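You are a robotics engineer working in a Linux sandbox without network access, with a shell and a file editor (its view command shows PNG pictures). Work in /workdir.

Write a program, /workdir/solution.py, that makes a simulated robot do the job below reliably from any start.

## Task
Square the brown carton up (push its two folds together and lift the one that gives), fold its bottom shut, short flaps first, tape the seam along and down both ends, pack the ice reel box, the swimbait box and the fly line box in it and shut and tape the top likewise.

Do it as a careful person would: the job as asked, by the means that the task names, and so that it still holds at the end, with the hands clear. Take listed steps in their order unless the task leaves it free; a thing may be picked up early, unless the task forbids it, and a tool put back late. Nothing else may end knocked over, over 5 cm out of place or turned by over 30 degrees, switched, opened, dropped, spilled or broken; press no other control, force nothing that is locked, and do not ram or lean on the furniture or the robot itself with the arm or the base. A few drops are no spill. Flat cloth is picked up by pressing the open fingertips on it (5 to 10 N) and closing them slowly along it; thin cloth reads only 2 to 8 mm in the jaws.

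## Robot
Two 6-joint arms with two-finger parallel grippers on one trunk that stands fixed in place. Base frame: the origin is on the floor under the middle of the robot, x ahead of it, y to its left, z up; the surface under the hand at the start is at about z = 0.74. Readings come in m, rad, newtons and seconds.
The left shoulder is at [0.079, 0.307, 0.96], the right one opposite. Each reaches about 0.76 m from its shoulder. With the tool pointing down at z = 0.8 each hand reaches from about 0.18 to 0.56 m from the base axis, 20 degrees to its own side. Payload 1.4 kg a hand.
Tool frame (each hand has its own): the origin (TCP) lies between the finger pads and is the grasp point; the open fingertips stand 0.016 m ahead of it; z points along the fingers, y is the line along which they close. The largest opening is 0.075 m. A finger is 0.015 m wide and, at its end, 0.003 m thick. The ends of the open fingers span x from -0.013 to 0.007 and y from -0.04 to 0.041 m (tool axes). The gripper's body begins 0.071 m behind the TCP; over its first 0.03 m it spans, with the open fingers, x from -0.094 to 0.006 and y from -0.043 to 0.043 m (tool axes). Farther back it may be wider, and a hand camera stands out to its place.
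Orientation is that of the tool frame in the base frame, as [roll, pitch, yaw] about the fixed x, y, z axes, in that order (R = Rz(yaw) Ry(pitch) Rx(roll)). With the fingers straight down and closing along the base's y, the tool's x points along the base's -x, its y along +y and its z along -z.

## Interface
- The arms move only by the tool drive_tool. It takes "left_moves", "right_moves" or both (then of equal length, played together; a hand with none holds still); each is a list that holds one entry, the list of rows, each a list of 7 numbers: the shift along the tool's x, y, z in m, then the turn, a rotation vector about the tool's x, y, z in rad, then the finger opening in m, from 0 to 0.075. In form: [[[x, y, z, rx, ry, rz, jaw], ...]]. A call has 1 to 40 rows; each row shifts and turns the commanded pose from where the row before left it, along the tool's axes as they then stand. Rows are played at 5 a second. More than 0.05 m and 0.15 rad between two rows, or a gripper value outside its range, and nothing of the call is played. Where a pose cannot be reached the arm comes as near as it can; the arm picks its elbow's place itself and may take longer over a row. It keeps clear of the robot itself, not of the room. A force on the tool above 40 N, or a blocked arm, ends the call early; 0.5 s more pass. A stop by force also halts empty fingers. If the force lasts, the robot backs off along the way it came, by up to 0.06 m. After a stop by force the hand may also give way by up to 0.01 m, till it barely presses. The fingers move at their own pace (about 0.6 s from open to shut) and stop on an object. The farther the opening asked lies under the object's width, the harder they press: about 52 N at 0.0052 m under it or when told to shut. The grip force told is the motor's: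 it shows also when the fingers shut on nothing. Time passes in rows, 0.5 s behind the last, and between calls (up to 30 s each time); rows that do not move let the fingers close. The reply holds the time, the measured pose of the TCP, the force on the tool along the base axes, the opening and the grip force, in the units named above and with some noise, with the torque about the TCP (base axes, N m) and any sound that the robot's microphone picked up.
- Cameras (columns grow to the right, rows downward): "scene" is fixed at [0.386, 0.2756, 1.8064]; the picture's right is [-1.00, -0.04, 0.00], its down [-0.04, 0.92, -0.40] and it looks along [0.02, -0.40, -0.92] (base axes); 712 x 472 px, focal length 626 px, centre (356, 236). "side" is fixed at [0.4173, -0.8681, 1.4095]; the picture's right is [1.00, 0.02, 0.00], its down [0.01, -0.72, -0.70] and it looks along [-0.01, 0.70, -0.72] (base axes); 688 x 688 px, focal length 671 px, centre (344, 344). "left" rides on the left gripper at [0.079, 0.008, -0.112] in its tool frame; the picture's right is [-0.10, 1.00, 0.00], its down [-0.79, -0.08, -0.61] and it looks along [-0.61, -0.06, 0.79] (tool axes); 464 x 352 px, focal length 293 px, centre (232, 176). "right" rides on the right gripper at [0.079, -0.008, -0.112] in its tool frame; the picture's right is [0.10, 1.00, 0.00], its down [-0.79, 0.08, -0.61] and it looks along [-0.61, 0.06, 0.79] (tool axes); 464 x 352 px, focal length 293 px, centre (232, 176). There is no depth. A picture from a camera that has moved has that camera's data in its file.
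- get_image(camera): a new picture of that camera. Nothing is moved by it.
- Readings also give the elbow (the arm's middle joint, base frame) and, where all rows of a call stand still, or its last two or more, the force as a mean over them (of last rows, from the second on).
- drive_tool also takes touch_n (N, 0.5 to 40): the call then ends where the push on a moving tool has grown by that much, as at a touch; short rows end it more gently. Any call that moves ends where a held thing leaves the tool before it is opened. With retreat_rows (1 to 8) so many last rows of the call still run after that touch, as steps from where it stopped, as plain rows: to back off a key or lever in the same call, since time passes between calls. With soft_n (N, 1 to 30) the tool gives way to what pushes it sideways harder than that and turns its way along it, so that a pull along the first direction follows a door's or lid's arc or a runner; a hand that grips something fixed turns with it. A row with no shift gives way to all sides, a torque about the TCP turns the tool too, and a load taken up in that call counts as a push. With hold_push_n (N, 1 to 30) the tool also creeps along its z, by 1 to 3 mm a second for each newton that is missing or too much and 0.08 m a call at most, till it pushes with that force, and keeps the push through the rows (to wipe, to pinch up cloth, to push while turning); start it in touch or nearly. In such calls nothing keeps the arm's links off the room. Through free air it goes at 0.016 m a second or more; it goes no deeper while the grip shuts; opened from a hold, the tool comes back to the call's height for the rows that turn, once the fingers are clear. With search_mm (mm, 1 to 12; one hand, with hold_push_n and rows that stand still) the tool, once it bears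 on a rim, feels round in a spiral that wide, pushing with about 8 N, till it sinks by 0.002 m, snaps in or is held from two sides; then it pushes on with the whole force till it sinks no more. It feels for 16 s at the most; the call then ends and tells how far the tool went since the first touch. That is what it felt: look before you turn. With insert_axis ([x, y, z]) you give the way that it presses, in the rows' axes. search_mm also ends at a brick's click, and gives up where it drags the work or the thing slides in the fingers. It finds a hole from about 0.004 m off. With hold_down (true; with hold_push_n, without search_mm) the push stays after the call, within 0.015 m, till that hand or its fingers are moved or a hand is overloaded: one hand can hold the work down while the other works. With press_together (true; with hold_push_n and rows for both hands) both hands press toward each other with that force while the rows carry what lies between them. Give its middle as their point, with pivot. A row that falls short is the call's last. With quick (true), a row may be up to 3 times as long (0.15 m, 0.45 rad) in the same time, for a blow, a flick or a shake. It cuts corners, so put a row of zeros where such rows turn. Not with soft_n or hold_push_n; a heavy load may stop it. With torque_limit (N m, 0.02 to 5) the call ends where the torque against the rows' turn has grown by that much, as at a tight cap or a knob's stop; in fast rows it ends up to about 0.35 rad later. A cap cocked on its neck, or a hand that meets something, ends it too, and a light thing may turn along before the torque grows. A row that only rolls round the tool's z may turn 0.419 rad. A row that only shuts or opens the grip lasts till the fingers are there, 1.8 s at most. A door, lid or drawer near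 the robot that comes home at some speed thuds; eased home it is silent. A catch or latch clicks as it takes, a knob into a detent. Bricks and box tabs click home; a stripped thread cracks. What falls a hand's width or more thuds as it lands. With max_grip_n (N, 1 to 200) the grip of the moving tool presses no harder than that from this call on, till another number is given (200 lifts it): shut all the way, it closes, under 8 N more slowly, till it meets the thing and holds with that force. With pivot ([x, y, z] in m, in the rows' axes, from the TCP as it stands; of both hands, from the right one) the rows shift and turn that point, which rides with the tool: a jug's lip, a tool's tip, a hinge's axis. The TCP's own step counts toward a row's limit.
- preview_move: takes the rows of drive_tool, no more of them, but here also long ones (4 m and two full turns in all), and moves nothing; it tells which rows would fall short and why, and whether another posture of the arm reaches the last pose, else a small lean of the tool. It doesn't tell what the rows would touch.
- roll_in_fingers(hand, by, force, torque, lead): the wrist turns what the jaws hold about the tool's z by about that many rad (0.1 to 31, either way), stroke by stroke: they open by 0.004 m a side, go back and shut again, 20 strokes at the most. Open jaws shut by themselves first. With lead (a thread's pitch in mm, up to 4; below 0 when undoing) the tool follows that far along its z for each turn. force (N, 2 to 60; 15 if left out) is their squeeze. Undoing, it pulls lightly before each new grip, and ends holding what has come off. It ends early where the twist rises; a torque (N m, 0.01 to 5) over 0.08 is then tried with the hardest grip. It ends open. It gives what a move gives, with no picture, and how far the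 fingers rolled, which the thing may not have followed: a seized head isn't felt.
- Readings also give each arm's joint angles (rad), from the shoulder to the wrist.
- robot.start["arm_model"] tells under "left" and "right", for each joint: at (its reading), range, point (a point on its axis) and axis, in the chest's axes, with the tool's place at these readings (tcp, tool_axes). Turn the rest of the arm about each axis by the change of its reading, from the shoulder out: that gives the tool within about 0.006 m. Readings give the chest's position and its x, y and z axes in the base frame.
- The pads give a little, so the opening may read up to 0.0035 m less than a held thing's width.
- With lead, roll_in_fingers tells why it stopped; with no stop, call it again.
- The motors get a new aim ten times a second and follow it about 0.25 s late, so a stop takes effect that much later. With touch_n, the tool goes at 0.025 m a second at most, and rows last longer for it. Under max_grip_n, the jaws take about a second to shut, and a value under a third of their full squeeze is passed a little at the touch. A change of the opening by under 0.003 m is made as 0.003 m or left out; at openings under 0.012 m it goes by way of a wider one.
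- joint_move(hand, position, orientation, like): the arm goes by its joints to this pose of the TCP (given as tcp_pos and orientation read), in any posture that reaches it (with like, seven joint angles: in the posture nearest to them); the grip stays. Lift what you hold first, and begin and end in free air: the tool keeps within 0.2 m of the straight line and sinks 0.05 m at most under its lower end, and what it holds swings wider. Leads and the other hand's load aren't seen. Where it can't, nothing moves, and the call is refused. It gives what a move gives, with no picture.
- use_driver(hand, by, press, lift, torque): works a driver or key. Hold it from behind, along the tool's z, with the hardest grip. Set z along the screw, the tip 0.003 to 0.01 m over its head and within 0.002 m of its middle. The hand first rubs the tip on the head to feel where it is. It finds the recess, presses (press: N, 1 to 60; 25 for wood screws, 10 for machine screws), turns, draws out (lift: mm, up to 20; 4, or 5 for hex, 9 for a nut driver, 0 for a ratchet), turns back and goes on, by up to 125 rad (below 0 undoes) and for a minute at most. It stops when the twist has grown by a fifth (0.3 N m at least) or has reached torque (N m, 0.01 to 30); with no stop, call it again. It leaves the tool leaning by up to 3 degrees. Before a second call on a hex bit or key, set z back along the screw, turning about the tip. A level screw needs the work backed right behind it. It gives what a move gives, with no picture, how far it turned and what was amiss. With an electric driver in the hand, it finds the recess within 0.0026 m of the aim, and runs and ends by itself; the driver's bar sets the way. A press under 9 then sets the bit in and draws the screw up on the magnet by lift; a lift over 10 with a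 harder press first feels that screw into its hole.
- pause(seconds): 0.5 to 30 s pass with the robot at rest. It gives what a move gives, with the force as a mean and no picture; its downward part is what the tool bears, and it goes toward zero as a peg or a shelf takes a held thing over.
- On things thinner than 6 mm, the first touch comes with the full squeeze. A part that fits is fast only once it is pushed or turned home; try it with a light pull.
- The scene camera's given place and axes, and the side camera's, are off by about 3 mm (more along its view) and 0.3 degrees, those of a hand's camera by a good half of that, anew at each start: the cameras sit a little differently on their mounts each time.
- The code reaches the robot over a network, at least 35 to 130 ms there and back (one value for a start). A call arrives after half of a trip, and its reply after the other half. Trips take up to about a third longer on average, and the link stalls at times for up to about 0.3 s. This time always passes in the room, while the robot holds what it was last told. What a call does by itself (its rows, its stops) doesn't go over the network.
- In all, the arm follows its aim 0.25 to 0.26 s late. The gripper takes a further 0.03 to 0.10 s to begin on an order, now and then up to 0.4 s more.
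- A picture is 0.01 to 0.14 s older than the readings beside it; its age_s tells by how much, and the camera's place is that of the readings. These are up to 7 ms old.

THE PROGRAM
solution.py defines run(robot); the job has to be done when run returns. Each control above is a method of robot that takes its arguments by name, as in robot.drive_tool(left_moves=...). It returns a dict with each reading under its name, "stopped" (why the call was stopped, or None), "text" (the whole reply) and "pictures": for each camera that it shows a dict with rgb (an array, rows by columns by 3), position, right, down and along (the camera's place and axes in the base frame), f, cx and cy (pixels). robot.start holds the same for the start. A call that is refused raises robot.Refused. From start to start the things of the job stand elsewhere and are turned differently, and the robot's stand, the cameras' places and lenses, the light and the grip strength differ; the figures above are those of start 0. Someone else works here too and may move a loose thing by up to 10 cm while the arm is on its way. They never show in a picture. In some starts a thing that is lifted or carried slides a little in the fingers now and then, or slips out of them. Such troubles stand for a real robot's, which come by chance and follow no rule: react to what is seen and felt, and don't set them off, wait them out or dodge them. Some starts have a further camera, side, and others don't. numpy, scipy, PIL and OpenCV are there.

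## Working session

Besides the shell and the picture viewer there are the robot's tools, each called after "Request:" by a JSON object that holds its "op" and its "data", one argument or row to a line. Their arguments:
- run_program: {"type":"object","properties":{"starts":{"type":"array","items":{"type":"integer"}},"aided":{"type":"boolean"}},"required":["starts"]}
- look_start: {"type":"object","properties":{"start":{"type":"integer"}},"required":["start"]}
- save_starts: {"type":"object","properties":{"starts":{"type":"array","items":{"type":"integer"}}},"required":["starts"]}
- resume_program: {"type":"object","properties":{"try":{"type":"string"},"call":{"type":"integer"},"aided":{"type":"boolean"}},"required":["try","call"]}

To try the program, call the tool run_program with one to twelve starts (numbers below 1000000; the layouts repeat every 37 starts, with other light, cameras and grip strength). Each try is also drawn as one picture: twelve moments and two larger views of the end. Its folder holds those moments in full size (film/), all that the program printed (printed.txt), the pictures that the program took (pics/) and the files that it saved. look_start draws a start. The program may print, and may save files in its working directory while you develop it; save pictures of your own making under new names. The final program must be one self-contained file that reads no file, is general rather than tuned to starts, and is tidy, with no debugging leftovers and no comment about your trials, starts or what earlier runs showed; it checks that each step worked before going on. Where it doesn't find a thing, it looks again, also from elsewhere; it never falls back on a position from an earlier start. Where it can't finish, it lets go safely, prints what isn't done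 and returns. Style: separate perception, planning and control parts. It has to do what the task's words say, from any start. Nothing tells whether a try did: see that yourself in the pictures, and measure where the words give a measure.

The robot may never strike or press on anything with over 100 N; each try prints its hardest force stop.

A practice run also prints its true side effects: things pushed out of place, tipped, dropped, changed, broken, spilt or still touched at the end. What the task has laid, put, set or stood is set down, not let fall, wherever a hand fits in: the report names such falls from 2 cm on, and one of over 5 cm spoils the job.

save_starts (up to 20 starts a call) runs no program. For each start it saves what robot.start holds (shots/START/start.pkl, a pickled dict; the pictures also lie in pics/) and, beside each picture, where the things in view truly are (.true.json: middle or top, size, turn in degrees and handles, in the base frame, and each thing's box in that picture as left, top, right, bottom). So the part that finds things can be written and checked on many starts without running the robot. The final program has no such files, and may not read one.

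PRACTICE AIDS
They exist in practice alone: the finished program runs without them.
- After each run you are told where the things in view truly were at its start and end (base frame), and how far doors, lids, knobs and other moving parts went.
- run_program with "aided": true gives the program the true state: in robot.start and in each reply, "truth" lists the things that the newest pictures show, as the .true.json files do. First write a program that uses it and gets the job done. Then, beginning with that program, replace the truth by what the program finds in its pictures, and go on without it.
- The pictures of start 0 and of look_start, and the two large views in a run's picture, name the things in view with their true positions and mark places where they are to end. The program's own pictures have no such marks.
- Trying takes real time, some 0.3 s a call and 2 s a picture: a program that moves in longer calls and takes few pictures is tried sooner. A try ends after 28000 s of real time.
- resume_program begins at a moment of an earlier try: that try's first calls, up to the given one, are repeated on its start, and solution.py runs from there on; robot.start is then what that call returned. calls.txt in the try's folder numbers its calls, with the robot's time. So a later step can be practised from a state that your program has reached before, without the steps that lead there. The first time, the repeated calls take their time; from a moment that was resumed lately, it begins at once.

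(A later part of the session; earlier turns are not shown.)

```bash
cd /workdir && cat src/22_shapes.py src/46_plan_items.py; cat dev/wrap.py dev/log.sh dev/at.sh dev/fits.py
```

```text
# ----------------------------------------------------------------------------------------------
# Shapes of the things. A carton's frame lies amid its walls, x along the seam, z toward the end at work
# ----------------------------------------------------------------------------------------------

TABLE = 0.74
BOARD, FLAP = 0.0035, 0.0764
INSIDE, OUTSIDE = vec(0.22, 0.15), vec(0.227, 0.157, 0.101)
SIDES = (X, -X, Y, -Y)
SHORTS, LONGS = (0, 1), (2, 3)
SHUT = np.pi / 2
LID = 0.0524
FLAT = 2 * DEG
CARTON, GUN, LEAFLET = "brown carton", "tape gun", "leaflet"
ITEMS = {"ice reel box": ("blue", (0.085, 0.056, 0.04)),
         "fly line box": ("yellow", (0.09, 0.052, 0.035)),
         "swimbait box": ("green", (0.125, 0.045, 0.03))}
HANDLE, ROLL, ROLLER = vec(-0.091, -0.017, 0), vec(0.036, 0.0085, 0), vec(0.1415, -0.0505, 0)
ROLLER_RADIUS, GUN_WEIGHT, GUN_WEIGHT_POINT = 0.012, 4.0, vec(0.02, 0, 0)
GUN_ON_EDGE = [rot(-SHUT * X) @ rot(-21 * DEG * Z), rot(SHUT * X) @ rot(7 * DEG * Z)]
CORNERS = np.column_stack(grid(*[[-1, 1]] * 3))


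class Block:
    """A box."""

    def __init__(self, frame, size):
        self.frame, self.half = frame, np.asarray(size, float) / 2

    def corners(self):
        return apply(self.frame, CORNERS * self.half)

    def local(self, points):
        return (points - self.frame[:3, 3]) @ self.frame[:3, :3]

    def distance(self, points):
        beyond = np.abs(self.local(points)) - self.half
        outside = np.maximum(beyond, 0)
        return np.sqrt(dot(outside, outside)) + np.minimum(beyond.max(axis=-1), 0)

    def hides(self, eye, points):
        """Whether the box lies between the eye and each point."""
        start, way = self.local(eye), self.local(points) - self.local(eye) + 1e-12
        first, second = (-self.half - start) / way, (self.half - start) / way
        enters, leaves = np.minimum(first, second).max(axis=-1), np.maximum(first, second).min(axis=-1)
        return (enters < leaves) & (enters < 1) & (leaves > 0)

    def balls(self, pitch=0.04):
        """Balls that fill the box."""
        radius = min(self.half.min(), pitch / 2)
        ticks = [np.linspace(radius - h, h - radius, int(np.ceil(2 * (h - radius) / pitch)) + 1) for h in self.half]
        points = np.column_stack(grid(*ticks))
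        return np.column_stack([apply(self.frame, points), np.full(len(points), radius)])

    def rim(self, inset, pitch):
        """Points a little within the box's edges."""
        half = np.maximum(self.half - inset, 0)
        points = np.column_stack(grid(*[np.linspace(-h, h, int(np.ceil(2 * h / pitch)) + 1) for h in half]))
        return apply(self.frame, points[np.isclose(np.abs(points), half).sum(axis=1) >= 2])


def moved(frame, blocks, grown=0.0):
    return [Block(frame @ block.frame, 2 * (block.half + grown)) for block in blocks]


def disc(middle, radius, height, strips=6):
    size = 2 * radius * np.cos(np.pi / 2 / strips), 2 * radius * np.sin(np.pi / 2 / strips), height
    return [Block(upright(middle, np.pi * k / strips), size) for k in range(strips)]


def crease(side):
    """The middle of the upper crease of the wall that faces this way."""
    return side * (np.append(INSIDE, 0) + BOARD) / 2 + Z * (0.0467 if side[0] else 0.0506)


def span(side):
    return INSIDE[1] if side[0] else INSIDE[0]


def wall(side):
    return Block(pose(crease(side) * (1, 1, 0), np.column_stack([Z, cross(side, Z), side])),
                 (2 * crease(side)[2], span(side), BOARD))


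def flap(side, angle, end=1):
    """A flap of the upper (1) or lower (-1) end; its x runs out from the crease and its z faces outward."""
    out, face = swung(end * Z, -side, angle), swung(side, end * Z, angle)
    return Block(pose(crease(side) * (1, 1, end) + out * FLAP / 2, np.column_stack([out, cross(face, out), face])),
                 (FLAP, span(side) - 2 * BOARD, BOARD))


def lying(place, opened):
    """The frame of a carton that lies on a long wall at this place, whose x runs to the fold that lifts."""
    height = BOARD + INSIDE[1] / 2 * np.sin(opened)
    return place @ pose(height * Z + INSIDE[1] / 2 * np.cos(opened) * X, np.column_stack([X, Z, -Y]))


class Thing:
    """Something on the table: coloured parts to know it by, screens that may hide these, solid blocks, and a pose."""

    screens = ()

    def __init__(self, name, parts, solids, screens=()):
        self.name, self.parts, self.solids, self.screens = name, parts, solids, screens
        self.frame = None

    def blocks(self, grown=0.0):
        return [] if self.frame is None else moved(self.frame, self.solids, grown)

    def corners(self):
        return np.vstack([block.corners() for block in self.solids])

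    def load(self, grip):
        """The thing as balls in the frame of the tool that holds it so."""
        return np.vstack([block.balls(0.03) for block in moved(inverse(grip), self.solids)])

    def resting(self, frames):
        """These poses, raised or lowered onto the table."""
        return shifted(frames, (TABLE - apply(frames, self.corners())[..., 2].min(axis=-1))[..., None] * Z)


class Carton(Thing):
    """Four walls that may lean, with flaps at both ends; their angles are in the order of SIDES."""

    def __init__(self, lean=FLAT - SHUT, upper=(0, 0, 0, 0), lower=(0, 0, 0, 0), frame=None):
        self.lean, self.upper, self.lower = lean, vec(*upper), vec(*lower)
        hinge = -INSIDE[1] / 2 * Y
        skew = INSIDE[1] * (swung(Y, -X, lean) - Y)
        self.seats = [shifted(turned(pose(), lean * Z, hinge + side * INSIDE[0] / 2), -skew / 2) if side[0]
                      else pose(skew * side[1] / 2) for side in SIDES]
        solids = [moved(seat, [wall(side), flap(side, high), flap(side, low, -1)])
                  for seat, side, high, low in zip(self.seats, SIDES, upper, lower)]
        super().__init__(CARTON, {"card": sum(solids, [])}, sum(solids, []))
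        self.frame = frame

    def changed(self, **changes):
        return Carton(**{"lean": self.lean, "upper": self.upper, "lower": self.lower, "frame": self.frame, **changes})

    def folded(self, flaps, angle):
        return self.changed(upper=np.where(np.isin(range(4), flaps), angle, self.upper))

    def seat(self, index):
        """The frame in which one wall and its flaps lie as they would in a square carton."""
        return self.frame @ self.seats[index]

    def without_flap(self, index):
        return [block for k, block in enumerate(self.blocks()) if k != 3 * index + 1]

    def hull(self):
        low, high = self.corners().min(axis=0), self.corners().max(axis=0)
        return Block(self.frame @ pose((low + high) / 2), high - low)

    def place(self):
        """Where the lower wall of a lying carton is."""
        return self.frame @ inverse(lying(pose(), self.lean + SHUT))

    def is_flat(self):
        return self.lean < 2 * FLAT - SHUT

    def stands(self):
        return self.frame[2, 2] > 0.7

    def half_turned(self):
        """The same carton, described with its x and y reversed."""
        order = [1, 0, 3, 2]
        return Carton(self.lean, self.upper[order], self.lower[order], self.frame @ pose(axes=rot(np.pi * Z)))

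    def rightward(self):
        """The same carton, described with its x toward the robot's right."""
        return self.half_turned() if self.frame[1, 0] > 0 else self

    def like(self, frame):
        """The same carton, described so that it rests as at this pose and is turned least from it."""
        return min(self, self.half_turned(), key=lambda twin: gap(twin.frame, frame)[1] - 4 * twin.frame[2, :3] @ frame[2, :3])

    def other_end(self):
        """The same carton, described with the other end as the one at work."""
        order = [0, 1, 3, 2]
        return Carton(-self.lean, self.lower[order], self.upper[order], self.frame @ pose(axes=rot(np.pi * X)))


def item(name):
    colour, size = ITEMS[name]
    return Thing(name, {colour: [Block(pose(), size)]}, [Block(pose(), size)])


def tape_gun():
    """Its x runs from the handle to the nose; it lies on its steel plate, with z up."""
    handle = Block(pose(HANDLE), (0.125, 0.022, 0.032))
    nose = Block(pose((0.1215, -0.035, 0)), (0.064, 0.055, 0.058))
    return Thing(GUN, {"red": [handle] + disc(ROLL + 0.0225 * Z, 0.0375, 0.003)},
                 [handle, nose] + disc(ROLL, 0.054, 0.058, strips=3), disc(ROLL - 0.004 * Z, 0.052, 0.044, strips=3))


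def leaflet():
    """A board that leans back from its lower edge, with a stand behind it."""
    up = swung(Z, X, 24 * DEG)
    board = Block(pose(0.1475 * up, np.column_stack([up, Y, cross(up, Y)])), (0.295, 0.42, 0.002))
    return Thing(LEAFLET, {"paper": [board]}, [board, Block(pose((0.145, 0, 0.1)), (0.11, 0.42, 0.2))])


# ----------------------------------------------------------------------------------------------
# Planning: picking boxes up, setting them aside and packing them
# ----------------------------------------------------------------------------------------------

HOVER = 0.055
FLOOR = -0.045
WORK_AREA = Block(pose((0.36, -0.18, TABLE)), (0.44, 0.66, 0.2))
# The ends of the carton stay free, so that the short flaps can be creased deep into it.
PACKING = {"ice reel box": upright(0.031 * Y, 0), "fly line box": upright(-0.032 * Y, 0), "swimbait box": upright(0 * Y, SHUT)}


def width_in(box, grip):
    return 2 * np.abs(grip[:3, 1]) @ box.solids[0].half


def box_grips(box):
    """Tool poses in a box's frame that take it by two upright faces, and how much speaks against each."""
    half, up = box.solids[0].half, np.rint(box.frame[2, :3])
    tilt, camera, along = grid(np.arange(-60, 61, 5) * DEG, vec(-1, 1), vec(-0.6, -0.3, 0, 0.3, 0.6))
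    grips, costs = [], []
    for closing in np.eye(3):
        if closing @ up == 0 and closing @ half < 0.03:
            length = cross(up, closing)
            axes = tool_axes(swung(-up, length, tilt), camera[:, None] * swung(length, up, tilt))
            spots = along[:, None] * length * half + (np.abs(up) @ half - 0.023) * up
            grips.append(placed(TIP, axes, spots))
            costs.append(0.12 * np.abs(along) + 0.03 * np.abs(tilt))
    return np.concatenate(grips), np.concatenate(costs)


def picks(scene, name, hand):
    """The grips with which a hand can take a box where it lies, and their worth."""
    box = scene.things[name]
    grips, costs = box_grips(box)
    tools = box.frame @ grips
    score = worth(hand, [tools, shifted(tools, HOVER * Z)], OPEN, scene.blocks(name), slack=0.004)
    palms = arm_balls(hand, tools, OPEN)[:, PALM]
    score = np.minimum(score, PER_METRE * clearance(palms, [TABLE_BLOCK] + box.blocks()))
    keep = (score > LEAST) & (clearance(arm_balls(hand, tools, OPEN), [TABLE_BLOCK]) > 0.002)
    return grips[keep], score[keep], costs[keep]


def parking_spots(scene, name, keep_free):
    """Poses for a box in easy reach of the left hand, away from other things and from some blocks."""
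    box = scene.things[name]
    frames = scattered(box.frame, spots_in((0.24, 0.56), (0.1, 0.45), 0.025), np.arange(0, 360, 30) * DEG)
    rim = apply(frames, box.solids[0].rim(0, 0.03))
    points = with_radii(rim, np.zeros(rim.shape[1]))
    room = np.min([clearance(points, scene.blocks(name)) - 0.03, clearance(points, keep_free),
                   scene.inland(rim).min(axis=1) - 0.015], axis=0)
    reach = np.linalg.norm(frames[:, :2, 3] - ARM_BASE["left"][:2], axis=1)
    score = 2 * np.minimum(room, 0.02) - np.maximum(np.abs(reach - 0.33) - 0.07, 0) - 0.15 * gap(frames, box.frame)[0]
    order = np.argsort(-score)
    return frames[order[room[order] > 0][:72]]


def plan_transfer(scene, name, goals):
    """A hand, its grip on a box and one of the goals, for a move across the table."""
    plans = []
    for hand in HANDS:
        grips, first, costs = picks(scene, name, hand)
        for rank, goal in enumerate(goals if len(grips) else ()):
            tools = goal @ grips
            score = worth(hand, [tools, shifted(tools, HOVER * Z)], OPEN, scene.blocks(name), score=first)
            rating = np.where(score > LEAST, 1 + np.minimum(score, 0.25) - costs - 0.0005 * rank, 0)
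            plans.append((rating.max(), hand, grips[rating.argmax()], goal))
    return plans[best(vec(0, *[plan[0] for plan in plans]), "move the " + name) - 1][1:]


def plan_pull(scene, name):
    """A stroke that presses on a box which is out of a good grip's reach, and draws it nearer."""
    box = scene.things[name]
    top = box.frame[:3, 3] * (1, 1, 2) - TABLE * Z
    hand = max(HANDS, key=lambda h: SIDE[h] * (top[1] + 0.12))
    axes = attitudes(range(0, 61, 10), 20)
    home = heading(ARM_BASE[hand] - top)
    ways = [0.12 * swung(X, Y, home + turn * DEG) for turn in (0, -20, 20, -40, 40, -60, 60)]
    rim = apply(box.frame, box.solids[0].rim(0, 0.03))
    rooms = [clearance(with_radii((rim + vec(0.3, 0.6, 1)[:, None, None] * way).reshape(-1, 3), np.zeros(3 * len(rim))),
                       scene.blocks(name)) for way in ways]
    spots = top + np.linspace(0, 1, 4)[:, None] * ways[np.argmax(np.minimum(rooms, 0.02))]
    tools = [placed(TIP, axes, spot) for spot in (spots[0] + 0.03 * Z, spots[0], spots[-1])]
    score = worth(hand, tools, 0, scene.blocks(name) + [TABLE_BLOCK]) - 0.5 * np.maximum(np.abs(axes[:, 2, 0]) - 0.45, 0)
    return pressed_along(hand, axes[best(score, "reach the " + name)], spots, 4)


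def packing_way(carton, box, lean, half_turn, level):
    """The box's poses from over the carton down to its place; it leans so that the hand keeps off the wall."""
    spot = PACKING[box.name]
    length = box.frame[:3, int(abs(box.frame[2, 0]) > 0.7)]
    attitude = rot((half_turn * np.pi - heading(length)) * Z) @ box.frame[:3, :3]
    axes = rot(lean * np.sign(spot[1, 3]) * X) @ spot[:3, :3] @ attitude
    goal = pose(spot[:3, 3] + (level - (box.corners() @ axes.T)[:, 2].min()) * Z, axes)
    over = crease(Y)[2] + FLAP + 0.015 - level
    return carton.frame @ shifted(goal, np.array([over * Z - 0.5 * spot[1, 3] * Y, 0.055 * Z, 0 * Z]))


def plan_packing(scene, name, level):
    """The worth, the hand, its grip on a box, and the box's way down to a level in the carton."""
    carton, box, plans = scene.carton, scene.things[name], []
    blocks = scene.blocks(CARTON, *ITEMS) + carton.blocks()
    for hand in HANDS:
        grips, first, costs = picks(scene, name, hand)
        leans = vec(5, 8, 11, 14) * DEG if PACKING[name][1, 3] else [0]
        for lean, half_turn in itertools.product(leans if len(grips) else (), (0, 1)):
            way = packing_way(carton, box, lean, half_turn, level)
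            tools = np.concatenate([way, [between(way[0], way[1], 0.5)]])[:, None] @ grips
            score = worth(hand, tools, width_in(box, grips[0]) + 0.006, blocks, slack=0.004, score=first)
            rating = np.where(score > LEAST, 1 + np.minimum(score, 0.25) - 0.3 * costs - 0.3 * lean, 0)
            plans.append((rating.max(), hand, grips[rating.argmax()], way))
    return plans[best(vec(0, *[plan[0] for plan in plans]), "pack the " + name) - 1]


def packing_stands(scene, name, level):
    """Poses on the table from which a box can be packed, for one that cannot be from where it lies."""
    box = scene.things[name]
    return [spot for spot in parking_spots(scene, name, [scene.carton.hull()])[::3]
            if planned_worth(plan_packing, scene.having(at(box, spot)), name, level)]

# ======================= development wrapper (not part of the program) =======================
import pickle, sys, types, glob, time, traceback, os, builtins
np.set_printoptions(precision=3, suppress=True, linewidth=220)
class Dev:
    truth = {}; fresh = (); calls = 0; clock = 0; log = None; job = None; nview = 0
def dlog(*a):
    print(f'[{Dev.calls} {Dev.clock:.0f}s]', *a, file=Dev.log, flush=True)
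class Spy:
    def __init__(s, robot):
        s.robot = robot; s.start = robot.start; s.Refused = robot.Refused; s.note(robot.start)
        if NO_SIDE and 'side' in s.start.get('pictures', {}):
            s.start = dict(s.start); s.start['pictures'] = {k: v for k, v in s.start['pictures'].items() if k != 'side'}
    def note(s, r):
        Dev.clock = r.get('clock', Dev.clock)
        for t in r.get('truth') or []:
            n = t['name'].replace('red ', ''); o = Dev.truth.get(n)
            if o and (n in ITEMS or n == GUN) and n not in [v[0] for v in (Dev.job.rig.held.values() if Dev.job else ())] and (np.linalg.norm(np.subtract(t['centre'], o['centre'])) > .004 or abs(t['yaw'] - o['yaw']) > 3):
                dlog('   MOVED', n, o['centre'], o['yaw'], '->', t['centre'], t['yaw'], t['tilt'])
        for t in r.get('truth') or []: Dev.truth[t['name'].replace('brown carton ', '').replace('red ', '')] = t
        Dev.fresh = [t['name'].replace('brown carton ', '').replace('red ', '') for t in r.get('truth') or []]
    def __getattr__(s, name):
        def call(**kw):
            r = getattr(s.robot, name)(**kw); Dev.calls += 1; s.note(r)
            if name != 'get_image':
                ex = [l for l in r['text'].split('\n') if l and not l.startswith(('left_', 'right_', 'clock', 'chest', 'left joints', 'right joints', 'stops so far'))]
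                if ex: dlog('   !', ex)
            return r
        return call
def state():
    T = Dev.truth
    if 'brown carton' not in T: return ''
    g = lambda n: (f"{T[n]['now']:.0f}" + ('' if n in Dev.fresh else '?')) if n in T else '-'
    c = T['brown carton']
    return f"w{g('right wall')} b " + ' '.join(g(n + ' bottom flap') for n in ('left', 'right', 'front', 'back')) + ' t ' + ' '.join(g(n + ' top flap') for n in ('left', 'right', 'front', 'back')) + f" @{c['centre'][0]:.3f},{c['centre'][1]:.3f},{c['centre'][2]:.3f} y{c['yaw']:.0f} t{c['tilt']:.0f}"
def xyy(f): return f"({f[0,3]:.3f},{f[1,3]:.3f},{f[2,3]:.3f},{heading(f[:3,0])/DEG:.0f})"
def error(thing):
    T = Dev.truth
    if thing.name not in T: return 'no truth'
    t = T[thing.name]; stale = '' if thing.name in Dev.fresh else '(stale)'
    if thing.name == CARTON:
        mine = [thing.blocks()[k].frame[:3, 3] for k in (6, 9)]
        e = min((m - t['centre'] for m in mine), key=np.linalg.norm)
        ax = np.array(T['front bottom flap']['axis']) if 'front bottom flap' in T else swung(X, Y, t['yaw'] * DEG)
        return f"err{(1000*e).round(1)} {wrap(heading(thing.frame[:3,0])-heading(ax),np.pi)/DEG:+.1f}d lean{thing.lean/DEG:.1f} up{(thing.upper/DEG).round()} {stale} {state()}"
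    return f"err{(1000*(thing.frame[:3,3]-t['centre'])).round(1)} {wrap(heading(thing.frame[:3,0])-t['yaw']*DEG,2*np.pi if thing.name==GUN else np.pi)/DEG:+.1f}d tilt{t['tilt']} {stale}"
def caller(skip=('follow', 'play', 'f', 'travel', 'look', 'rest', 'make_way')):
    f = sys._getframe(2); names = []
    while f and f.f_code.co_name in skip: names.append(f.f_code.co_name); f = f.f_back
    return f'{f.f_code.co_name}:{f.f_lineno}' + ('>travel' if 'travel' in names else '')
def patch(cls, name, after):
    old = getattr(cls, name)
    def f(s, *a, **k):
        r = old(s, *a, **k); after(s, r, *a, **k); return r
    setattr(cls, name, f)
def true_blocks():
    out = {}
    for n, t in Dev.truth.items():
        if 'pivot' in t:
            c, a = np.array(t['centre']), unit(np.array(t['axis'], float)); o = c - t['pivot']; o = unit(o - a * (o @ a))
            short = n.split()[0] in ('left', 'right')
            size = (FLAP, (0.143 if short else 0.213), BOARD) if 'flap' in n else ((0.15, 0.0934, BOARD) if short else (0.22, 0.101, BOARD))
            out[''.join(w[0] for w in n.split()) + ('' if n in Dev.fresh else '?')] = Block(pose(c, np.column_stack([o, a, cross(o, a)])), size)
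        elif n in ITEMS and t['tilt'] < 10: out[n[:3]] = Block(upright(vec(*t['centre']), t['yaw'] * DEG), ITEMS[n][1])
        elif n == GUN and t['tilt'] < 10:
            for k, b in enumerate(moved(upright(vec(*t['centre']), t['yaw'] * DEG), tape_gun().solids)): out[f'gun{min(k,2)}' + "'" * (k - 2)] = b
    out['table'] = TABLE_BLOCK
    return out
def contacts(rig, h, near=.003):
    balls = rig.balls(h); o = ''
    for n, b in true_blocks().items():
        if h in rig.held and n[:3] in rig.held[h][0]: continue
        d = b.distance(balls[:, :3]) - balls[:, 3]
        for g, sl in (('f', FINGERS), ('P', PALM), ('L', LINKS), ('H', slice(59, None))):
            if len(d[sl]) and d[sl].min() < near: k = d[sl].argmin(); o += f" {g}{k % 15 if g == 'f' else k}:{n}{1000*d[sl].min():+.0f}"
    return o
def after_follow(s, r, paths, *a, **k):
    o = caller()
    for h in paths:
        d = inverse(s.sent[h]) @ read_pose(s.reading, h)
        o += f" | {h[0]}{s.at(h)[:3,3]} e{(1000*(read_pose(s.reading,h)[:3,3]-s.sent[h][:3,3])).round()} {np.linalg.norm(rotvec_of(d))/DEG:.1f}d F{s.force(h).round()} g{1000*s.gap(h):.0f}{contacts(s, h)}"
        if h in s.held and s.held[h][0] in Dev.fresh:
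            n, g = s.held[h]; f = s.at(h) @ inverse(g); o += f" held{(1000 * (np.array(Dev.truth[n]['centre']) - f[:3, 3]) @ s.at(h)[:3, :3]).round()}"
    dlog(o, '' if 'travel' in o else state())
patch(Rig, 'follow', after_follow)
_follow = Rig.follow
def f(s, paths, *a, **k):
    who = caller().split(':')[0]; n = len(next(iter(paths.values())))
    if who not in SPLIT.split(',') or n < 4 or 'travel' in caller(): return _follow(s, paths, *a, **k)
    for i in range(0, n, 2):
        r = _follow(s, {h: p[i:i + 2] for h, p in paths.items()}, *a, **k)
        if KEEP_VIEWS:
            c = 'side' if 'side' in s.calibration.cameras else 'scene'
            cv2.imwrite(f'snap_{Dev.calls:04d}.png', np.asarray(s.robot.get_image(camera=c)['pictures'][c]['rgb'], np.uint8)[..., ::-1])
    return r
Rig.follow = f
patch(Rig, 'set_fingers', lambda s, r, h, *a, **k: dlog('fingers', h, f"{1000*s.gap(h):.1f}mm {s.reading[h+'_gripper_force']}N"))
patch(Rig, 'pause', lambda s, r, *a: dlog('pause', a, state()))
patch(Lookout, 'locate', lambda s, r, name, views, *a: dlog('LOC', name, xyy(r.frame), [v.camera[:2] for v in views], error(r)))
patch(Lookout, 'search', lambda s, r, thing, *a: dlog('FOUND', r.name, xyy(r.frame), error(r)))
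patch(Lookout, 'inspect_flaps', lambda s, r, *a: dlog('FLAPS', xyy(s.scene.carton.frame), error(s.scene.carton)))
patch(Calibration, 'fit', lambda s, r, *a: dlog('CAL', r.hits, r.shown, (s.values[:12] / DEG).round(1), error(r.thing)))
_view_init = View.__init__
def view_init(s, camera, picture, calibration, arms):
    _view_init(s, camera, picture, calibration, arms)
    s.recipe = (int(np.asarray(picture['rgb'], np.int64).sum()), {k: v for k, v in picture.items() if k != 'rgb'}, [np.float32(a) for a in arms])
View.__init__ = view_init
def keep(kind, *what):
    with open('fits.pkl', 'ab') as h: Dump(h).dump((Dev.calls, kind, dict(Dev.truth), *what))
_refined = refined
def after_load(s, g, hand, *a, **k):
    n = s.rig.held[hand][0]; t = Dev.truth.get(n); f = s.scene.things[n].frame; o = ''
    if t:
        o = f"err{(1000*(f[:3,3]-t['centre']) @ f[:3,:3]).round(1)}"
        if n == GUN: o += f" handle{(1000*(apply(f,HANDLE)-t['handles'][0]) @ f[:3,:3]).round(1)}"
    dlog('LOAD', n, g[:3, 3].round(4), g[:3, 2].round(3), o, '' if n in Dev.fresh else '(stale)')
patch(Lookout, 'inspect_load', after_load)
def refined(views, thing, *a):
    fit = _refined(views, thing, *a)
    if sys._getframe(1).f_code.co_name in ('glance', '<genexpr>', 'inspect_flaps', 'inspect_load') and sys._getframe(2).f_code.co_name != 'find':
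        dlog('   fit', thing.name, fit.hits, fit.shown, f'{fit.share:.2f}'); keep('refined', views, thing, a, fit.thing)
    return fit
_find = find
def find(views, thing, *a):
    fit = _find(views, thing, *a); dlog('   find', thing.name, fit.hits, fit.shown, f'{fit.share:.2f}', len(views)); keep('find', views, thing, a, fit.thing); return fit
class Dump(pickle.Pickler):
    def persistent_id(s, o):
        if isinstance(o, Spy): return 'robot'
        if isinstance(o, View): return ('view', o.camera, o.frame, *o.recipe)
        if isinstance(o, (type, types.FunctionType)) and globals().get(o.__name__) is o: return o.__name__
    def reducer_override(s, o):
        if globals().get(type(o).__name__) is type(o) and hasattr(o, '__dict__') and type(o).__module__ == Dev.__module__: return (object.__new__, (type(o),), o.__dict__)
        return NotImplemented
def dump(o, f):
    with open(f, 'wb') as h: Dump(h).dump(o)
    np.savetxt(f[:-3] + 'key', state_key(o[0].rig.reading))
def state_key(r): return vec(r['clock'] / 1000, *r['left_tcp_pos'], *r['right_tcp_pos'], *r['left_joint angles'], *r['right_joint angles'])
def undump(f, robot=None):
    class U(pickle.Unpickler):
        def persistent_load(s, p): return robot if p == 'robot' else globals()[p]
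    return U(open(f, 'rb')).load()
def run(robot):
    Dev.log = open('log.txt', 'w'); spy = Spy(robot); first = 0; t0 = time.time()
    if robot.start['clock'] > 0:
        f = os.environ.get('STATE') or RESUME
        if not f.endswith('pkl'):
            f = min(glob.glob('/workdir/runs/*/state_*.key'), key=lambda p: np.abs(np.loadtxt(p) - state_key(robot.start)).sum())[:-3] + 'pkl'
            print('state', f[14:], np.abs(np.loadtxt(f[:-3] + 'key') - state_key(robot.start)).sum().round(3))
        job, first, Dev.calls, Dev.truth = undump(f, spy); job.rig.reading = robot.start if 'left_tcp_pos' in robot.start else job.rig.reading
        Dev.fresh = (); job.rig.__dict__.setdefault('fallen', set())
    else: job = Job(spy)
    Dev.job = job
    for k, (name, step) in enumerate(job.steps()):
        if k < first: continue
        if k >= STOP_BEFORE: break
        job.rig.pause(0.5); dump((job, k, Dev.calls, Dev.truth), f'state_{k}.pkl'); dlog('=====', k, name, f'real={time.time()-t0:.0f}')
        try: step()
        except Exception:
            tb = traceback.extract_tb(sys.exc_info()[2]); print('FAILED', k, name, repr(sys.exc_info()[1]), '<'.join(f'{f.name}:{f.lineno}' for f in tb[::-1][:6])); return
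    job.rig.pause(0.5); dump((job, k + (k < STOP_BEFORE), Dev.calls, Dev.truth), f'state_{k + (k < STOP_BEFORE)}.pkl')
    print(f'end call {Dev.calls} t={Dev.clock:.0f} real={time.time()-t0:.0f}', state())
_print = builtins.print
def print(*a, **k):
    _print(*a, **k)
    if 'file' not in k and Dev.log: _print('PRINT', *a, file=Dev.log, flush=True)
def revive(robot, f):
    """For experiments at any call: the job of an earlier state, with the hands where they are now."""
    Dev.log = open('log.txt', 'w'); spy = Spy(robot)
    job, _, _, truth = undump('/workdir/runs/' + f, spy); Dev.truth = {**truth, **Dev.truth}; Dev.job = job; rig = job.rig; rig.__dict__.setdefault("fallen", set())
    rig.reading = robot.start if 'left_tcp_pos' in robot.start else spy.pause(seconds=.5)
    rig.sent = {h: read_pose(rig.reading, h) for h in HANDS}
    rig.openings = {h: 0 if rig.reading[h + '_gripper_force'] > 2 else min(rig.gap(h), OPEN) for h in HANDS}
    return job
#!/bin/bash
# log.sh RUN [from-step] [pattern] : the log without travels and fits
f=$(ls -d /workdir/runs/$1*)/log.txt
grep -vE '>travel|   fit |LOC (tape|ice|fly|swim)|pause \(0.5|^  File|^    [a-z~^]|^Traceback' $f | awk -v k="===== ${2:-}" 'index($0,k)||k=="===== "{p=1} p' | grep -E "${3:-.}" | sed -E 's/ +/ /g; s/\[ /[/g; s/ \]/]/g; s/([0-9])\.( |\])/\1\2/g; s/brown carton/C/; s/0\.([0-9]{3})/.\1/g; s/-0( |\])/0\1/g'"; s/'//g" | cut -c1-${W:-230}
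#!/bin/bash
# at.sh RUN STEP : the call at which to resume
d=$(ls -d /workdir/runs/$1*); python3 - "$d" "$2" <<'E'
import sys
d,k=sys.argv[1:]; t=1000*float(open(f'{d}/state_{k}.key').readline())
L=[l.split() for l in open(d+'/calls.txt')]; L=[l for l in L if len(l)>3 and l[3]=='pause']
print(d.split('/')[-1],k,min(L,key=lambda l:abs(float(l[1])-t)))
E
"""library: records(run_dir) -> list of (call, kind, truth, views, thing, args, result); views are rebuilt lazily with views_of"""
import sys,json,glob,pickle,os;sys.path[:0]=['/workdir','/workdir/dev']
exec(open('/workdir/dev/vis.py').read())
class Stub:
    def __init__(s,f):s.f=f
    def camera(s,c,g):return s.f
def sums(run):
    f=run+'/sums.pkl'
    if not os.path.exists(f): pickle.dump({int(cv2.imread(p).astype(np.int64).sum()):p for p in glob.glob(os.path.abspath(run)+'/pics/*.png')},open(f,'wb'))
    return pickle.load(open(f,'rb'))
def records(run):
    class U(pickle.Unpickler):
        def persistent_load(s,p): return (run,*p[1:]) if isinstance(p,tuple) else globals().get(p)
    out=[];h=open(run+'/fits.pkl','rb')
    while h.peek(1): out.append(U(h).load())
    return out
def views_of(recipes):
    V=[]
    for run,camera,frame,total,pic,arms in recipes:
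        f=sums(run)[total];v=View(camera,{**pic,'rgb':cv2.imread(f)[...,::-1]},Stub(frame),[np.float64(a) for a in arms]);v.file=f;V.append(v)
    return V
def crop(view,im,centre,half,scale,w=300):
    c=(view.project(np.array(centre))+.5)*scale;h=half*view.focal/max(view.depth(np.array(centre)),.05)*scale;k=w/(2*h)
    i=cv2.warpAffine(im,np.array([[k,0,-k*(c[0]-h)],[0,k,-k*(c[1]-h)]]),(w,w),flags=cv2.INTER_AREA);cv2.putText(i,os.path.basename(view.file)[:-4],(3,14),0,.45,(0,255,255));return i
def show(views,thing,hiding,half=None,cols=4,w=300,within=.003,out='/workdir/v/a.jpg'):
    (colour,parts),=thing.parts.items();blocks=moved(thing.frame,parts);ims=[];half=half or 1.2*np.linalg.norm(thing.corners(),axis=1).max()
    for v in views:
        o=Outline(v,blocks,hiding).search(colour,within)
        if len(o.pixels):
            k=max(2,int(w/(2*half*o.scale)));i=crop(v,draw(v,[o],scale=k),thing.frame[:3,3],half,k,w);h,n=agreement([o],blocks);cv2.putText(i,f'{h}/{n}',(3,30),0,.45,(0,255,255));ims.append(i)
    sheet(ims[:16],cols,w,out)
if __name__=='__main__':
    run,call=sys.argv[1],int(sys.argv[2]);name=sys.argv[3] if len(sys.argv)>3 else ''
    r=[r for r in records(run) if r[0]==call and name in r[4].name][-1];hiding=r[5][0] if r[1]=='refined' else r[5][1]
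    show(views_of(r[3]),r[6],hiding,w=int(sys.argv[4]) if len(sys.argv)>4 else 300)
```

```bash
cd /workdir && for s in 0 1 2 5; do echo "== $s"; grep -E "FOUND|LOC (ice|fly|swim)|MOVED|PRINT|=====" runs/077_start$s/log.txt | cut -c1-170 | head -40; done
```

```text
== 0
[1 1s] ===== 0 finding the things real=1
[32 59s] FOUND leaflet (0.633,-0.277,0.740,16) no truth
[32 59s] FOUND tape gun (0.469,-0.597,0.769,11) err[ 5.1 -1.3  0. ] +0.5d tilt0 
[32 59s] FOUND ice reel box (0.647,0.125,0.760,19) err[ 0.6 -1.6  0. ] +2.7d tilt0 
[32 59s] FOUND fly line box (0.346,-0.009,0.757,-126) err[ 2.3 -3.9  0.5] +1.3d tilt0 
[32 59s] FOUND swimbait box (0.504,0.060,0.755,85) err[ 1.1 -0.5  0. ] -0.3d tilt0 
[33 70s] ===== 1 making room real=78
[34 76s]    MOVED swimbait box [0.503, 0.061, 0.755] -95.0 -> [0.497, -0.001, 0.755] -96.0 0
[35 76s]    MOVED swimbait box [0.497, -0.001, 0.755] -96.0 -> [0.496, -0.015, 0.755] -95.0 0
[37 76s] LOC swimbait box (0.497,-0.019,0.755,85) ['sc', 'si', 'le'] err[ 1.  -2.4  0. ] -0.5d tilt0 
PRINT trying again: the swimbait box is not where it was
[40 81s] LOC ice reel box (0.647,0.125,0.760,17) ['sc', 'si'] err[ 1.4 -1.9  0. ] +1.2d tilt0 
[40 81s] LOC fly line box (0.346,-0.008,0.757,-126) ['sc', 'si'] err[ 1.5 -2.9  0.5] +1.2d tilt0 
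[40 81s] LOC swimbait box (0.497,-0.018,0.755,85) ['sc', 'si'] err[ 1.4 -0.7  0. ] -0.0d tilt0 
[44 86s] LOC swimbait box (0.497,-0.017,0.755,85) ['sc', 'si', 'le'] err[1.4 0.2 0. ] +0.0d tilt0 
[54 100s] LOC swimbait box (0.445,0.224,0.755,144) ['sc', 'si', 'le'] err[ 0.6 -2.1  0. ] -1.2d tilt0 
[58 104s] LOC fly line box (0.343,-0.009,0.757,-127) ['sc', 'si', 'le'] err[-0.6 -3.8  0.5] -0.4d tilt0 
[68 120s] LOC fly line box (0.317,0.253,0.757,84) ['sc', 'si', 'le'] err[ 4.  -3.5  0.5] -0.8d tilt0 
[69 121s] ===== 2 laying the carton straight real=139
[82 139s] ===== 3 squaring the carton up real=159
[105 188s] ===== 4 standing the carton bottom up real=219
[122 218s] ===== 5 folding the bottom's short flaps real=262
[196 349s] ===== 6 folding the bottom's long flaps real=406
[233 414s] ===== 7 taping the bottom real=483
[238 421s]    MOVED tape gun [0.464, -0.596, 0.769] 10.0 -> [0.47, -0.596, 0.769] 10.0 0
[239 422s]    MOVED tape gun [0.47, -0.596, 0.769] 10.0 -> [0.473, -0.593, 0.769] 10.0 0
[311 554s] ===== 8 turning the carton over real=706
[383 674s] ===== 9 packing the ice reel box real=843
[403 706s] LOC ice reel box (0.647,0.124,0.760,20) ['sc', 'si', 'le'] err[ 1.1 -2.8  0. ] +3.9d tilt0 
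[413 719s] LOC ice reel box (0.489,0.302,0.760,-47) ['sc', 'si', 'le'] err[ 2.2 -6.   0. ] -2.4d tilt0 
[417 721s] LOC ice reel box (0.488,0.304,0.760,-45) ['sc', 'si', 'le'] err[ 0.6 -3.7  0. ] -0.4d tilt0 
[430 742s]    MOVED ice reel box [0.408, 0.034, 0.788] 126.0 -> [0.394, 0.055, 0.767] 126.0 5
PRINT trying again: left hand out of reach, approached as far as the arm can: row 1 (row 1: the arm can't take that pose from this posture; short by 0.0 m and 0.14 rad)
[431 744s]    MOVED ice reel box [0.394, 0.055, 0.767] 126.0 -> [0.4, 0.046, 0.767] 127.0 5
[432 747s]    MOVED ice reel box [0.4, 0.046, 0.767] 127.0 -> [0.388, 0.338, 0.767] 156.0 5
[432 747s]    MOVED swimbait box [0.444, 0.226, 0.755] -35.0 -> [0.575, 0.663, 0.025] -119.0 79
[432 747s]    MOVED fly line box [0.313, 0.256, 0.757] -95.0 -> [0.264, 0.308, 0.757] -110.0 0
[433 748s]    MOVED swimbait box [0.575, 0.663, 0.025] -119.0 -> [0.546, 0.68, 0.015] -120.0 0
PRINT FAILED 9 packing the ice reel box Stuck('the ice reel box is nowhere to be seen') search:2285<f:2871<find_anew:2307<locate:2302<f:2871<recover:2441
== 1
[1 1s] ===== 0 finding the things real=1
[32 57s] FOUND leaflet (0.704,-0.244,0.740,-3) no truth
[32 57s] FOUND tape gun (0.461,-0.547,0.769,11) err[-2.7 -0.8  0. ] +1.2d tilt0 
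[32 57s] FOUND ice reel box (0.379,0.039,0.760,134) err[-3.9  0.9  0. ] +1.2d tilt0 
[32 57s] FOUND fly line box (0.552,0.132,0.757,62) err[-4.2  1.2  0.5] -0.6d tilt0 
[32 57s] FOUND swimbait box (0.356,0.173,0.755,71) err[-5.1  3.2  0. ] +0.7d tilt0 
[33 67s] ===== 1 making room real=70
[37 74s] LOC swimbait box (0.358,0.173,0.755,70) ['sc', 'si', 'le'] err[-3.1  3.4  0. ] -0.4d tilt0 
[47 89s] LOC swimbait box (0.417,0.249,0.755,161) ['sc', 'si', 'le'] err[-4.9  3.9  0. ] -0.5d tilt0 
[51 94s] LOC fly line box (0.552,0.134,0.757,62) ['sc', 'si', 'le'] err[-3.7  2.5  0.5] -0.7d tilt0 
[61 108s] LOC fly line box (0.444,0.350,0.757,152) ['sc', 'si', 'le'] err[-4.4  2.5  0.5] -0.7d tilt0 
[65 111s] LOC ice reel box (0.377,0.039,0.760,133) ['sc', 'si', 'le'] err[-5.5  1.4  0. ] -0.4d tilt0 
[75 127s] LOC ice reel box (0.315,0.347,0.760,-106) ['sc', 'si', 'le'] err[-4.6  1.6  0. ] -0.2d tilt0 
[76 129s] ===== 2 laying the carton straight real=149
[77 136s]    MOVED fly line box [0.448, 0.347, 0.757] 153.0 -> [0.511, 0.298, 0.757] 149.0 0
[88 149s] ===== 3 squaring the carton up real=174
[111 200s] ===== 4 standing the carton bottom up real=234
[129 236s] ===== 5 folding the bottom's short flaps real=278
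[203 372s] ===== 6 folding the bottom's long flaps real=429
[241 446s] ===== 7 taping the bottom real=512
[318 584s] ===== 8 turning the carton over real=728
[362 655s] ===== 9 packing the ice reel box real=807
[383 688s] LOC ice reel box (0.315,0.347,0.760,-106) ['sc', 'si', 'le'] err[-5.   1.8  0. ] -0.1d tilt0 
[395 709s]    MOVED ice reel box [0.42, 0.064, 0.778] 129.0 -> [0.421, 0.066, 0.767] 128.0 0
[398 713s] ===== 10 packing the fly line box real=881
[402 716s] LOC fly line box (0.505,0.304,0.757,150) ['sc', 'si', 'le'] err[-6.3  5.9  0.5] +0.6d tilt0 
PRINT trying again: the fly line box is not where it was
[405 720s] LOC fly line box (0.505,0.304,0.757,150) ['sc', 'si'] err[-6.3  5.9  0.5] +0.6d tilt0 
[405 720s] LOC swimbait box (0.418,0.249,0.755,160) ['sc', 'si'] err[-4.4  4.1  0. ] -0.6d tilt0 
[409 724s] LOC fly line box (0.504,0.304,0.757,150) ['sc', 'si', 'le'] err[-6.9  6.3  0.5] +0.6d tilt0 
PRINT trying again: stopped in row 19 (left hand): the force on the tool passed its limit at 44 N (the readings are from after the stop); the commanded pose is now the me
[422 747s]    MOVED ice reel box [0.421, 0.066, 0.767] 128.0 -> [0.501, 0.121, 0.787] 155.0 83
[422 747s]    MOVED swimbait box [0.422, 0.245, 0.755] 161.0 -> [0.423, 0.252, 0.755] 163.0 0
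[423 749s]    MOVED ice reel box [0.501, 0.121, 0.787] 155.0 -> [0.505, 0.121, 0.79] 153.0 86
[423 749s]    MOVED swimbait box [0.423, 0.252, 0.755] 163.0 -> [0.427, 0.253, 0.765] 162.0 9
[424 750s]    MOVED fly line box [0.534, 0.28, 0.781] 148.0 -> [0.545, 0.306, 0.766] 157.0 90
[425 752s]    MOVED ice reel box [0.507, 0.119, 0.789] 154.0 -> [0.5, 0.118, 0.778] 160.0 71
[425 752s]    MOVED swimbait box [0.427, 0.251, 0.764] 162.0 -> [0.419, 0.252, 0.755] 162.0 0
[425 752s]    MOVED fly line box [0.545, 0.306, 0.766] 157.0 -> [0.54, 0.303, 0.766] 162.0 90
[428 752s] LOC fly line box (0.536,0.313,0.757,158) ['sc', 'si', 'le'] err[-4.5 10.1 -8.5] -4.3d tilt90 
== 2
[1 1s] ===== 0 finding the things real=1
[41 73s] FOUND leaflet (0.605,-0.218,0.740,-7) no truth
[41 73s] FOUND tape gun (0.370,-0.545,0.769,11) err[5.6 1.3 0. ] +0.5d tilt0 
[41 73s] FOUND ice reel box (0.362,0.147,0.760,-146) err[3.3 1.9 0. ] +0.4d tilt0 
[41 73s] FOUND fly line box (0.564,0.116,0.757,-133) err[2.1 1.2 0.5] +0.0d tilt0 
[41 73s] FOUND swimbait box (0.221,0.114,0.755,115) err[2.7 2.4 0. ] +0.1d tilt0 
[42 83s] ===== 1 making room real=91
[47 89s] LOC ice reel box (0.356,0.149,0.760,-146) ['sc', 'si', 'le'] err[-3.2  3.8  0. ] -0.3d tilt0 
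[57 103s] LOC ice reel box (0.392,0.229,0.760,125) ['sc', 'si', 'le'] err[-0.5  6.   0. ] -0.0d tilt0 
[61 108s] FOUND fly line box (0.535,0.093,0.766,47) err[-26.7 -21.9   9. ] +0.2d tilt0 
[61 108s] LOC fly line box (0.535,0.093,0.766,-133) ['sc', 'si', 'le'] err[-26.7 -21.9   9. ] +0.2d tilt0 
PRINT trying again: the fly line box is not where it was
[66 115s] LOC ice reel box (0.394,0.224,0.760,125) ['sc', 'si'] err[0.9 1.4 0. ] -0.0d tilt0 
[66 115s] LOC fly line box (0.567,0.112,0.766,-128) ['sc', 'si'] err[ 4.6 -2.6  9. ] +4.9d tilt0 
[66 115s] LOC swimbait box (0.221,0.114,0.755,114) ['sc', 'si'] err[3.  1.7 0. ] -1.1d tilt0 
[71 122s] LOC fly line box (0.566,0.114,0.766,-133) ['sc', 'si', 'le'] err[ 4.4 -1.3  9. ] +0.2d tilt0 
PRINT trying again: the grip has missed the fly line box
[79 140s] LOC ice reel box (0.394,0.224,0.760,125) ['sc', 'si'] err[0.9 1.4 0. ] +0.0d tilt0 
[79 140s] LOC fly line box (0.567,0.113,0.766,-128) ['sc', 'si'] err[ 4.9 -2.4  9. ] +5.1d tilt0 
[79 140s] LOC swimbait box (0.221,0.114,0.755,114) ['sc', 'si'] err[3.  1.7 0. ] -1.1d tilt0 
[83 147s] LOC fly line box (0.566,0.113,0.766,-133) ['sc', 'si', 'le'] err[ 4. -2.  9.] +0.2d tilt0 
PRINT trying again: the grip has missed the fly line box
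[90 164s] LOC ice reel box (0.394,0.224,0.760,125) ['sc', 'si'] err[1.  1.4 0. ] -0.0d tilt0 
[90 164s] LOC fly line box (0.567,0.113,0.766,-128) ['sc', 'si'] err[ 4.9 -2.5  9. ] +5.0d tilt0 
[90 164s] LOC swimbait box (0.221,0.114,0.755,114) ['sc', 'si'] err[2.9 1.7 0. ] -1.1d tilt0 
[94 170s] LOC fly line box (0.566,0.114,0.766,-133) ['sc', 'si', 'le'] err[ 4.5 -1.5  9. ] +0.1d tilt0 
PRINT trying again: the grip has missed the fly line box
[101 188s] LOC ice reel box (0.394,0.224,0.760,125) ['sc', 'si'] err[1.  1.4 0. ] -0.1d tilt0 
[101 188s] LOC fly line box (0.569,0.112,0.766,-126) ['sc', 'si'] err[ 4.8 -1.2  9. ] +5.8d tilt0 
[101 188s] LOC swimbait box (0.221,0.114,0.755,114) ['sc', 'si'] err[3.  1.7 0. ] -1.1d tilt0 
PRINT FAILED 1 making room Stuck('too many attempts have failed') achieve:2416<make_room:2510<run:2974
== 5
[1 1s] ===== 0 finding the things real=1
[32 61s] FOUND leaflet (0.639,-0.033,0.740,-1) no truth
[32 61s] FOUND tape gun (0.422,-0.394,0.769,11) err[8.4 1.9 0. ] +0.8d tilt0 
[32 61s] FOUND ice reel box (0.411,0.220,0.760,-75) err[6.5 0.1 0. ] -0.2d tilt0 
[32 61s] FOUND fly line box (0.562,0.269,0.757,40) err[0.7 6.9 0.5] +16.7d tilt0 
[32 61s] FOUND swimbait box (0.397,0.357,0.755,152) err[4.9 0.8 0. ] +0.2d tilt0 
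[33 72s] ===== 1 making room real=78
[34 76s] ===== 2 laying the carton straight real=84
[79 130s] ===== 3 squaring the carton up real=149
[82 135s]    MOVED tape gun [0.414, -0.396, 0.769] 10.0 -> [0.41, -0.409, 0.769] 13.0 0
[102 181s] ===== 4 standing the carton bottom up real=207
[120 217s] ===== 5 folding the bottom's short flaps real=252
[194 352s] ===== 6 folding the bottom's long flaps real=398
[232 426s] ===== 7 taping the bottom real=476
[310 570s] ===== 8 turning the carton over real=705
[357 645s] ===== 9 packing the ice reel box real=781
[379 678s] LOC ice reel box (0.410,0.222,0.760,-75) ['sc', 'si', 'le'] err[5.9 1.8 0. ] +0.0d tilt0 
[391 695s]    MOVED ice reel box [0.365, 0.034, 0.777] -52.0 -> [0.367, 0.036, 0.767] -51.0 0
[394 700s] ===== 10 packing the fly line box real=848
[398 703s] LOC fly line box (0.564,0.261,0.757,24) ['sc', 'si', 'le'] err[ 2.5 -1.4  0.5] +1.2d tilt0 
PRINT trying again: the fly line box is not where it was
[402 708s] LOC fly line box (0.566,0.263,0.757,23) ['sc', 'si'] err[4.6 0.9 0.5] -0.2d tilt0 
[402 708s] LOC swimbait box (0.397,0.357,0.755,153) ['sc', 'si'] err[5.3 1.2 0. ] +0.6d tilt0 
[406 711s] LOC fly line box (0.565,0.263,0.757,23) ['sc', 'si', 'le'] err[3.6 0.5 0.5] +0.4d tilt0 
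PRINT trying again: stopped in row 19 (left hand): the force on the tool passed its limit at 49 N (the readings are from after the stop); the commanded pose is now the me
[419 735s]    MOVED ice reel box [0.367, 0.036, 0.767] -51.0 -> [0.525, 0.167, 0.78] 12.0 51
[421 737s]    MOVED fly line box [0.576, 0.225, 0.818] 22.0 -> [0.582, 0.22, 0.813] 11.0 9
[422 739s]    MOVED ice reel box [0.525, 0.169, 0.781] 12.0 -> [0.52, 0.182, 0.777] 19.0 25
[422 739s]    MOVED fly line box [0.582, 0.22, 0.813] 11.0 -> [0.575, 0.218, 0.821] 16.0 17
[423 742s]    MOVED ice reel box [0.52, 0.182, 0.777] 19.0 -> [0.493, 0.173, 0.767] 9.0 0
[423 742s]    MOVED fly line box [0.575, 0.218, 0.821] 16.0 -> [0.559, 0.177, 0.79] 9.0 40
PRINT FAILED 10 packing the fly line box Stuck('the fly line box is nowhere to be seen') search:2285<f:2871<find_anew:2307<locate:2302<f:2871<recover:2441
```

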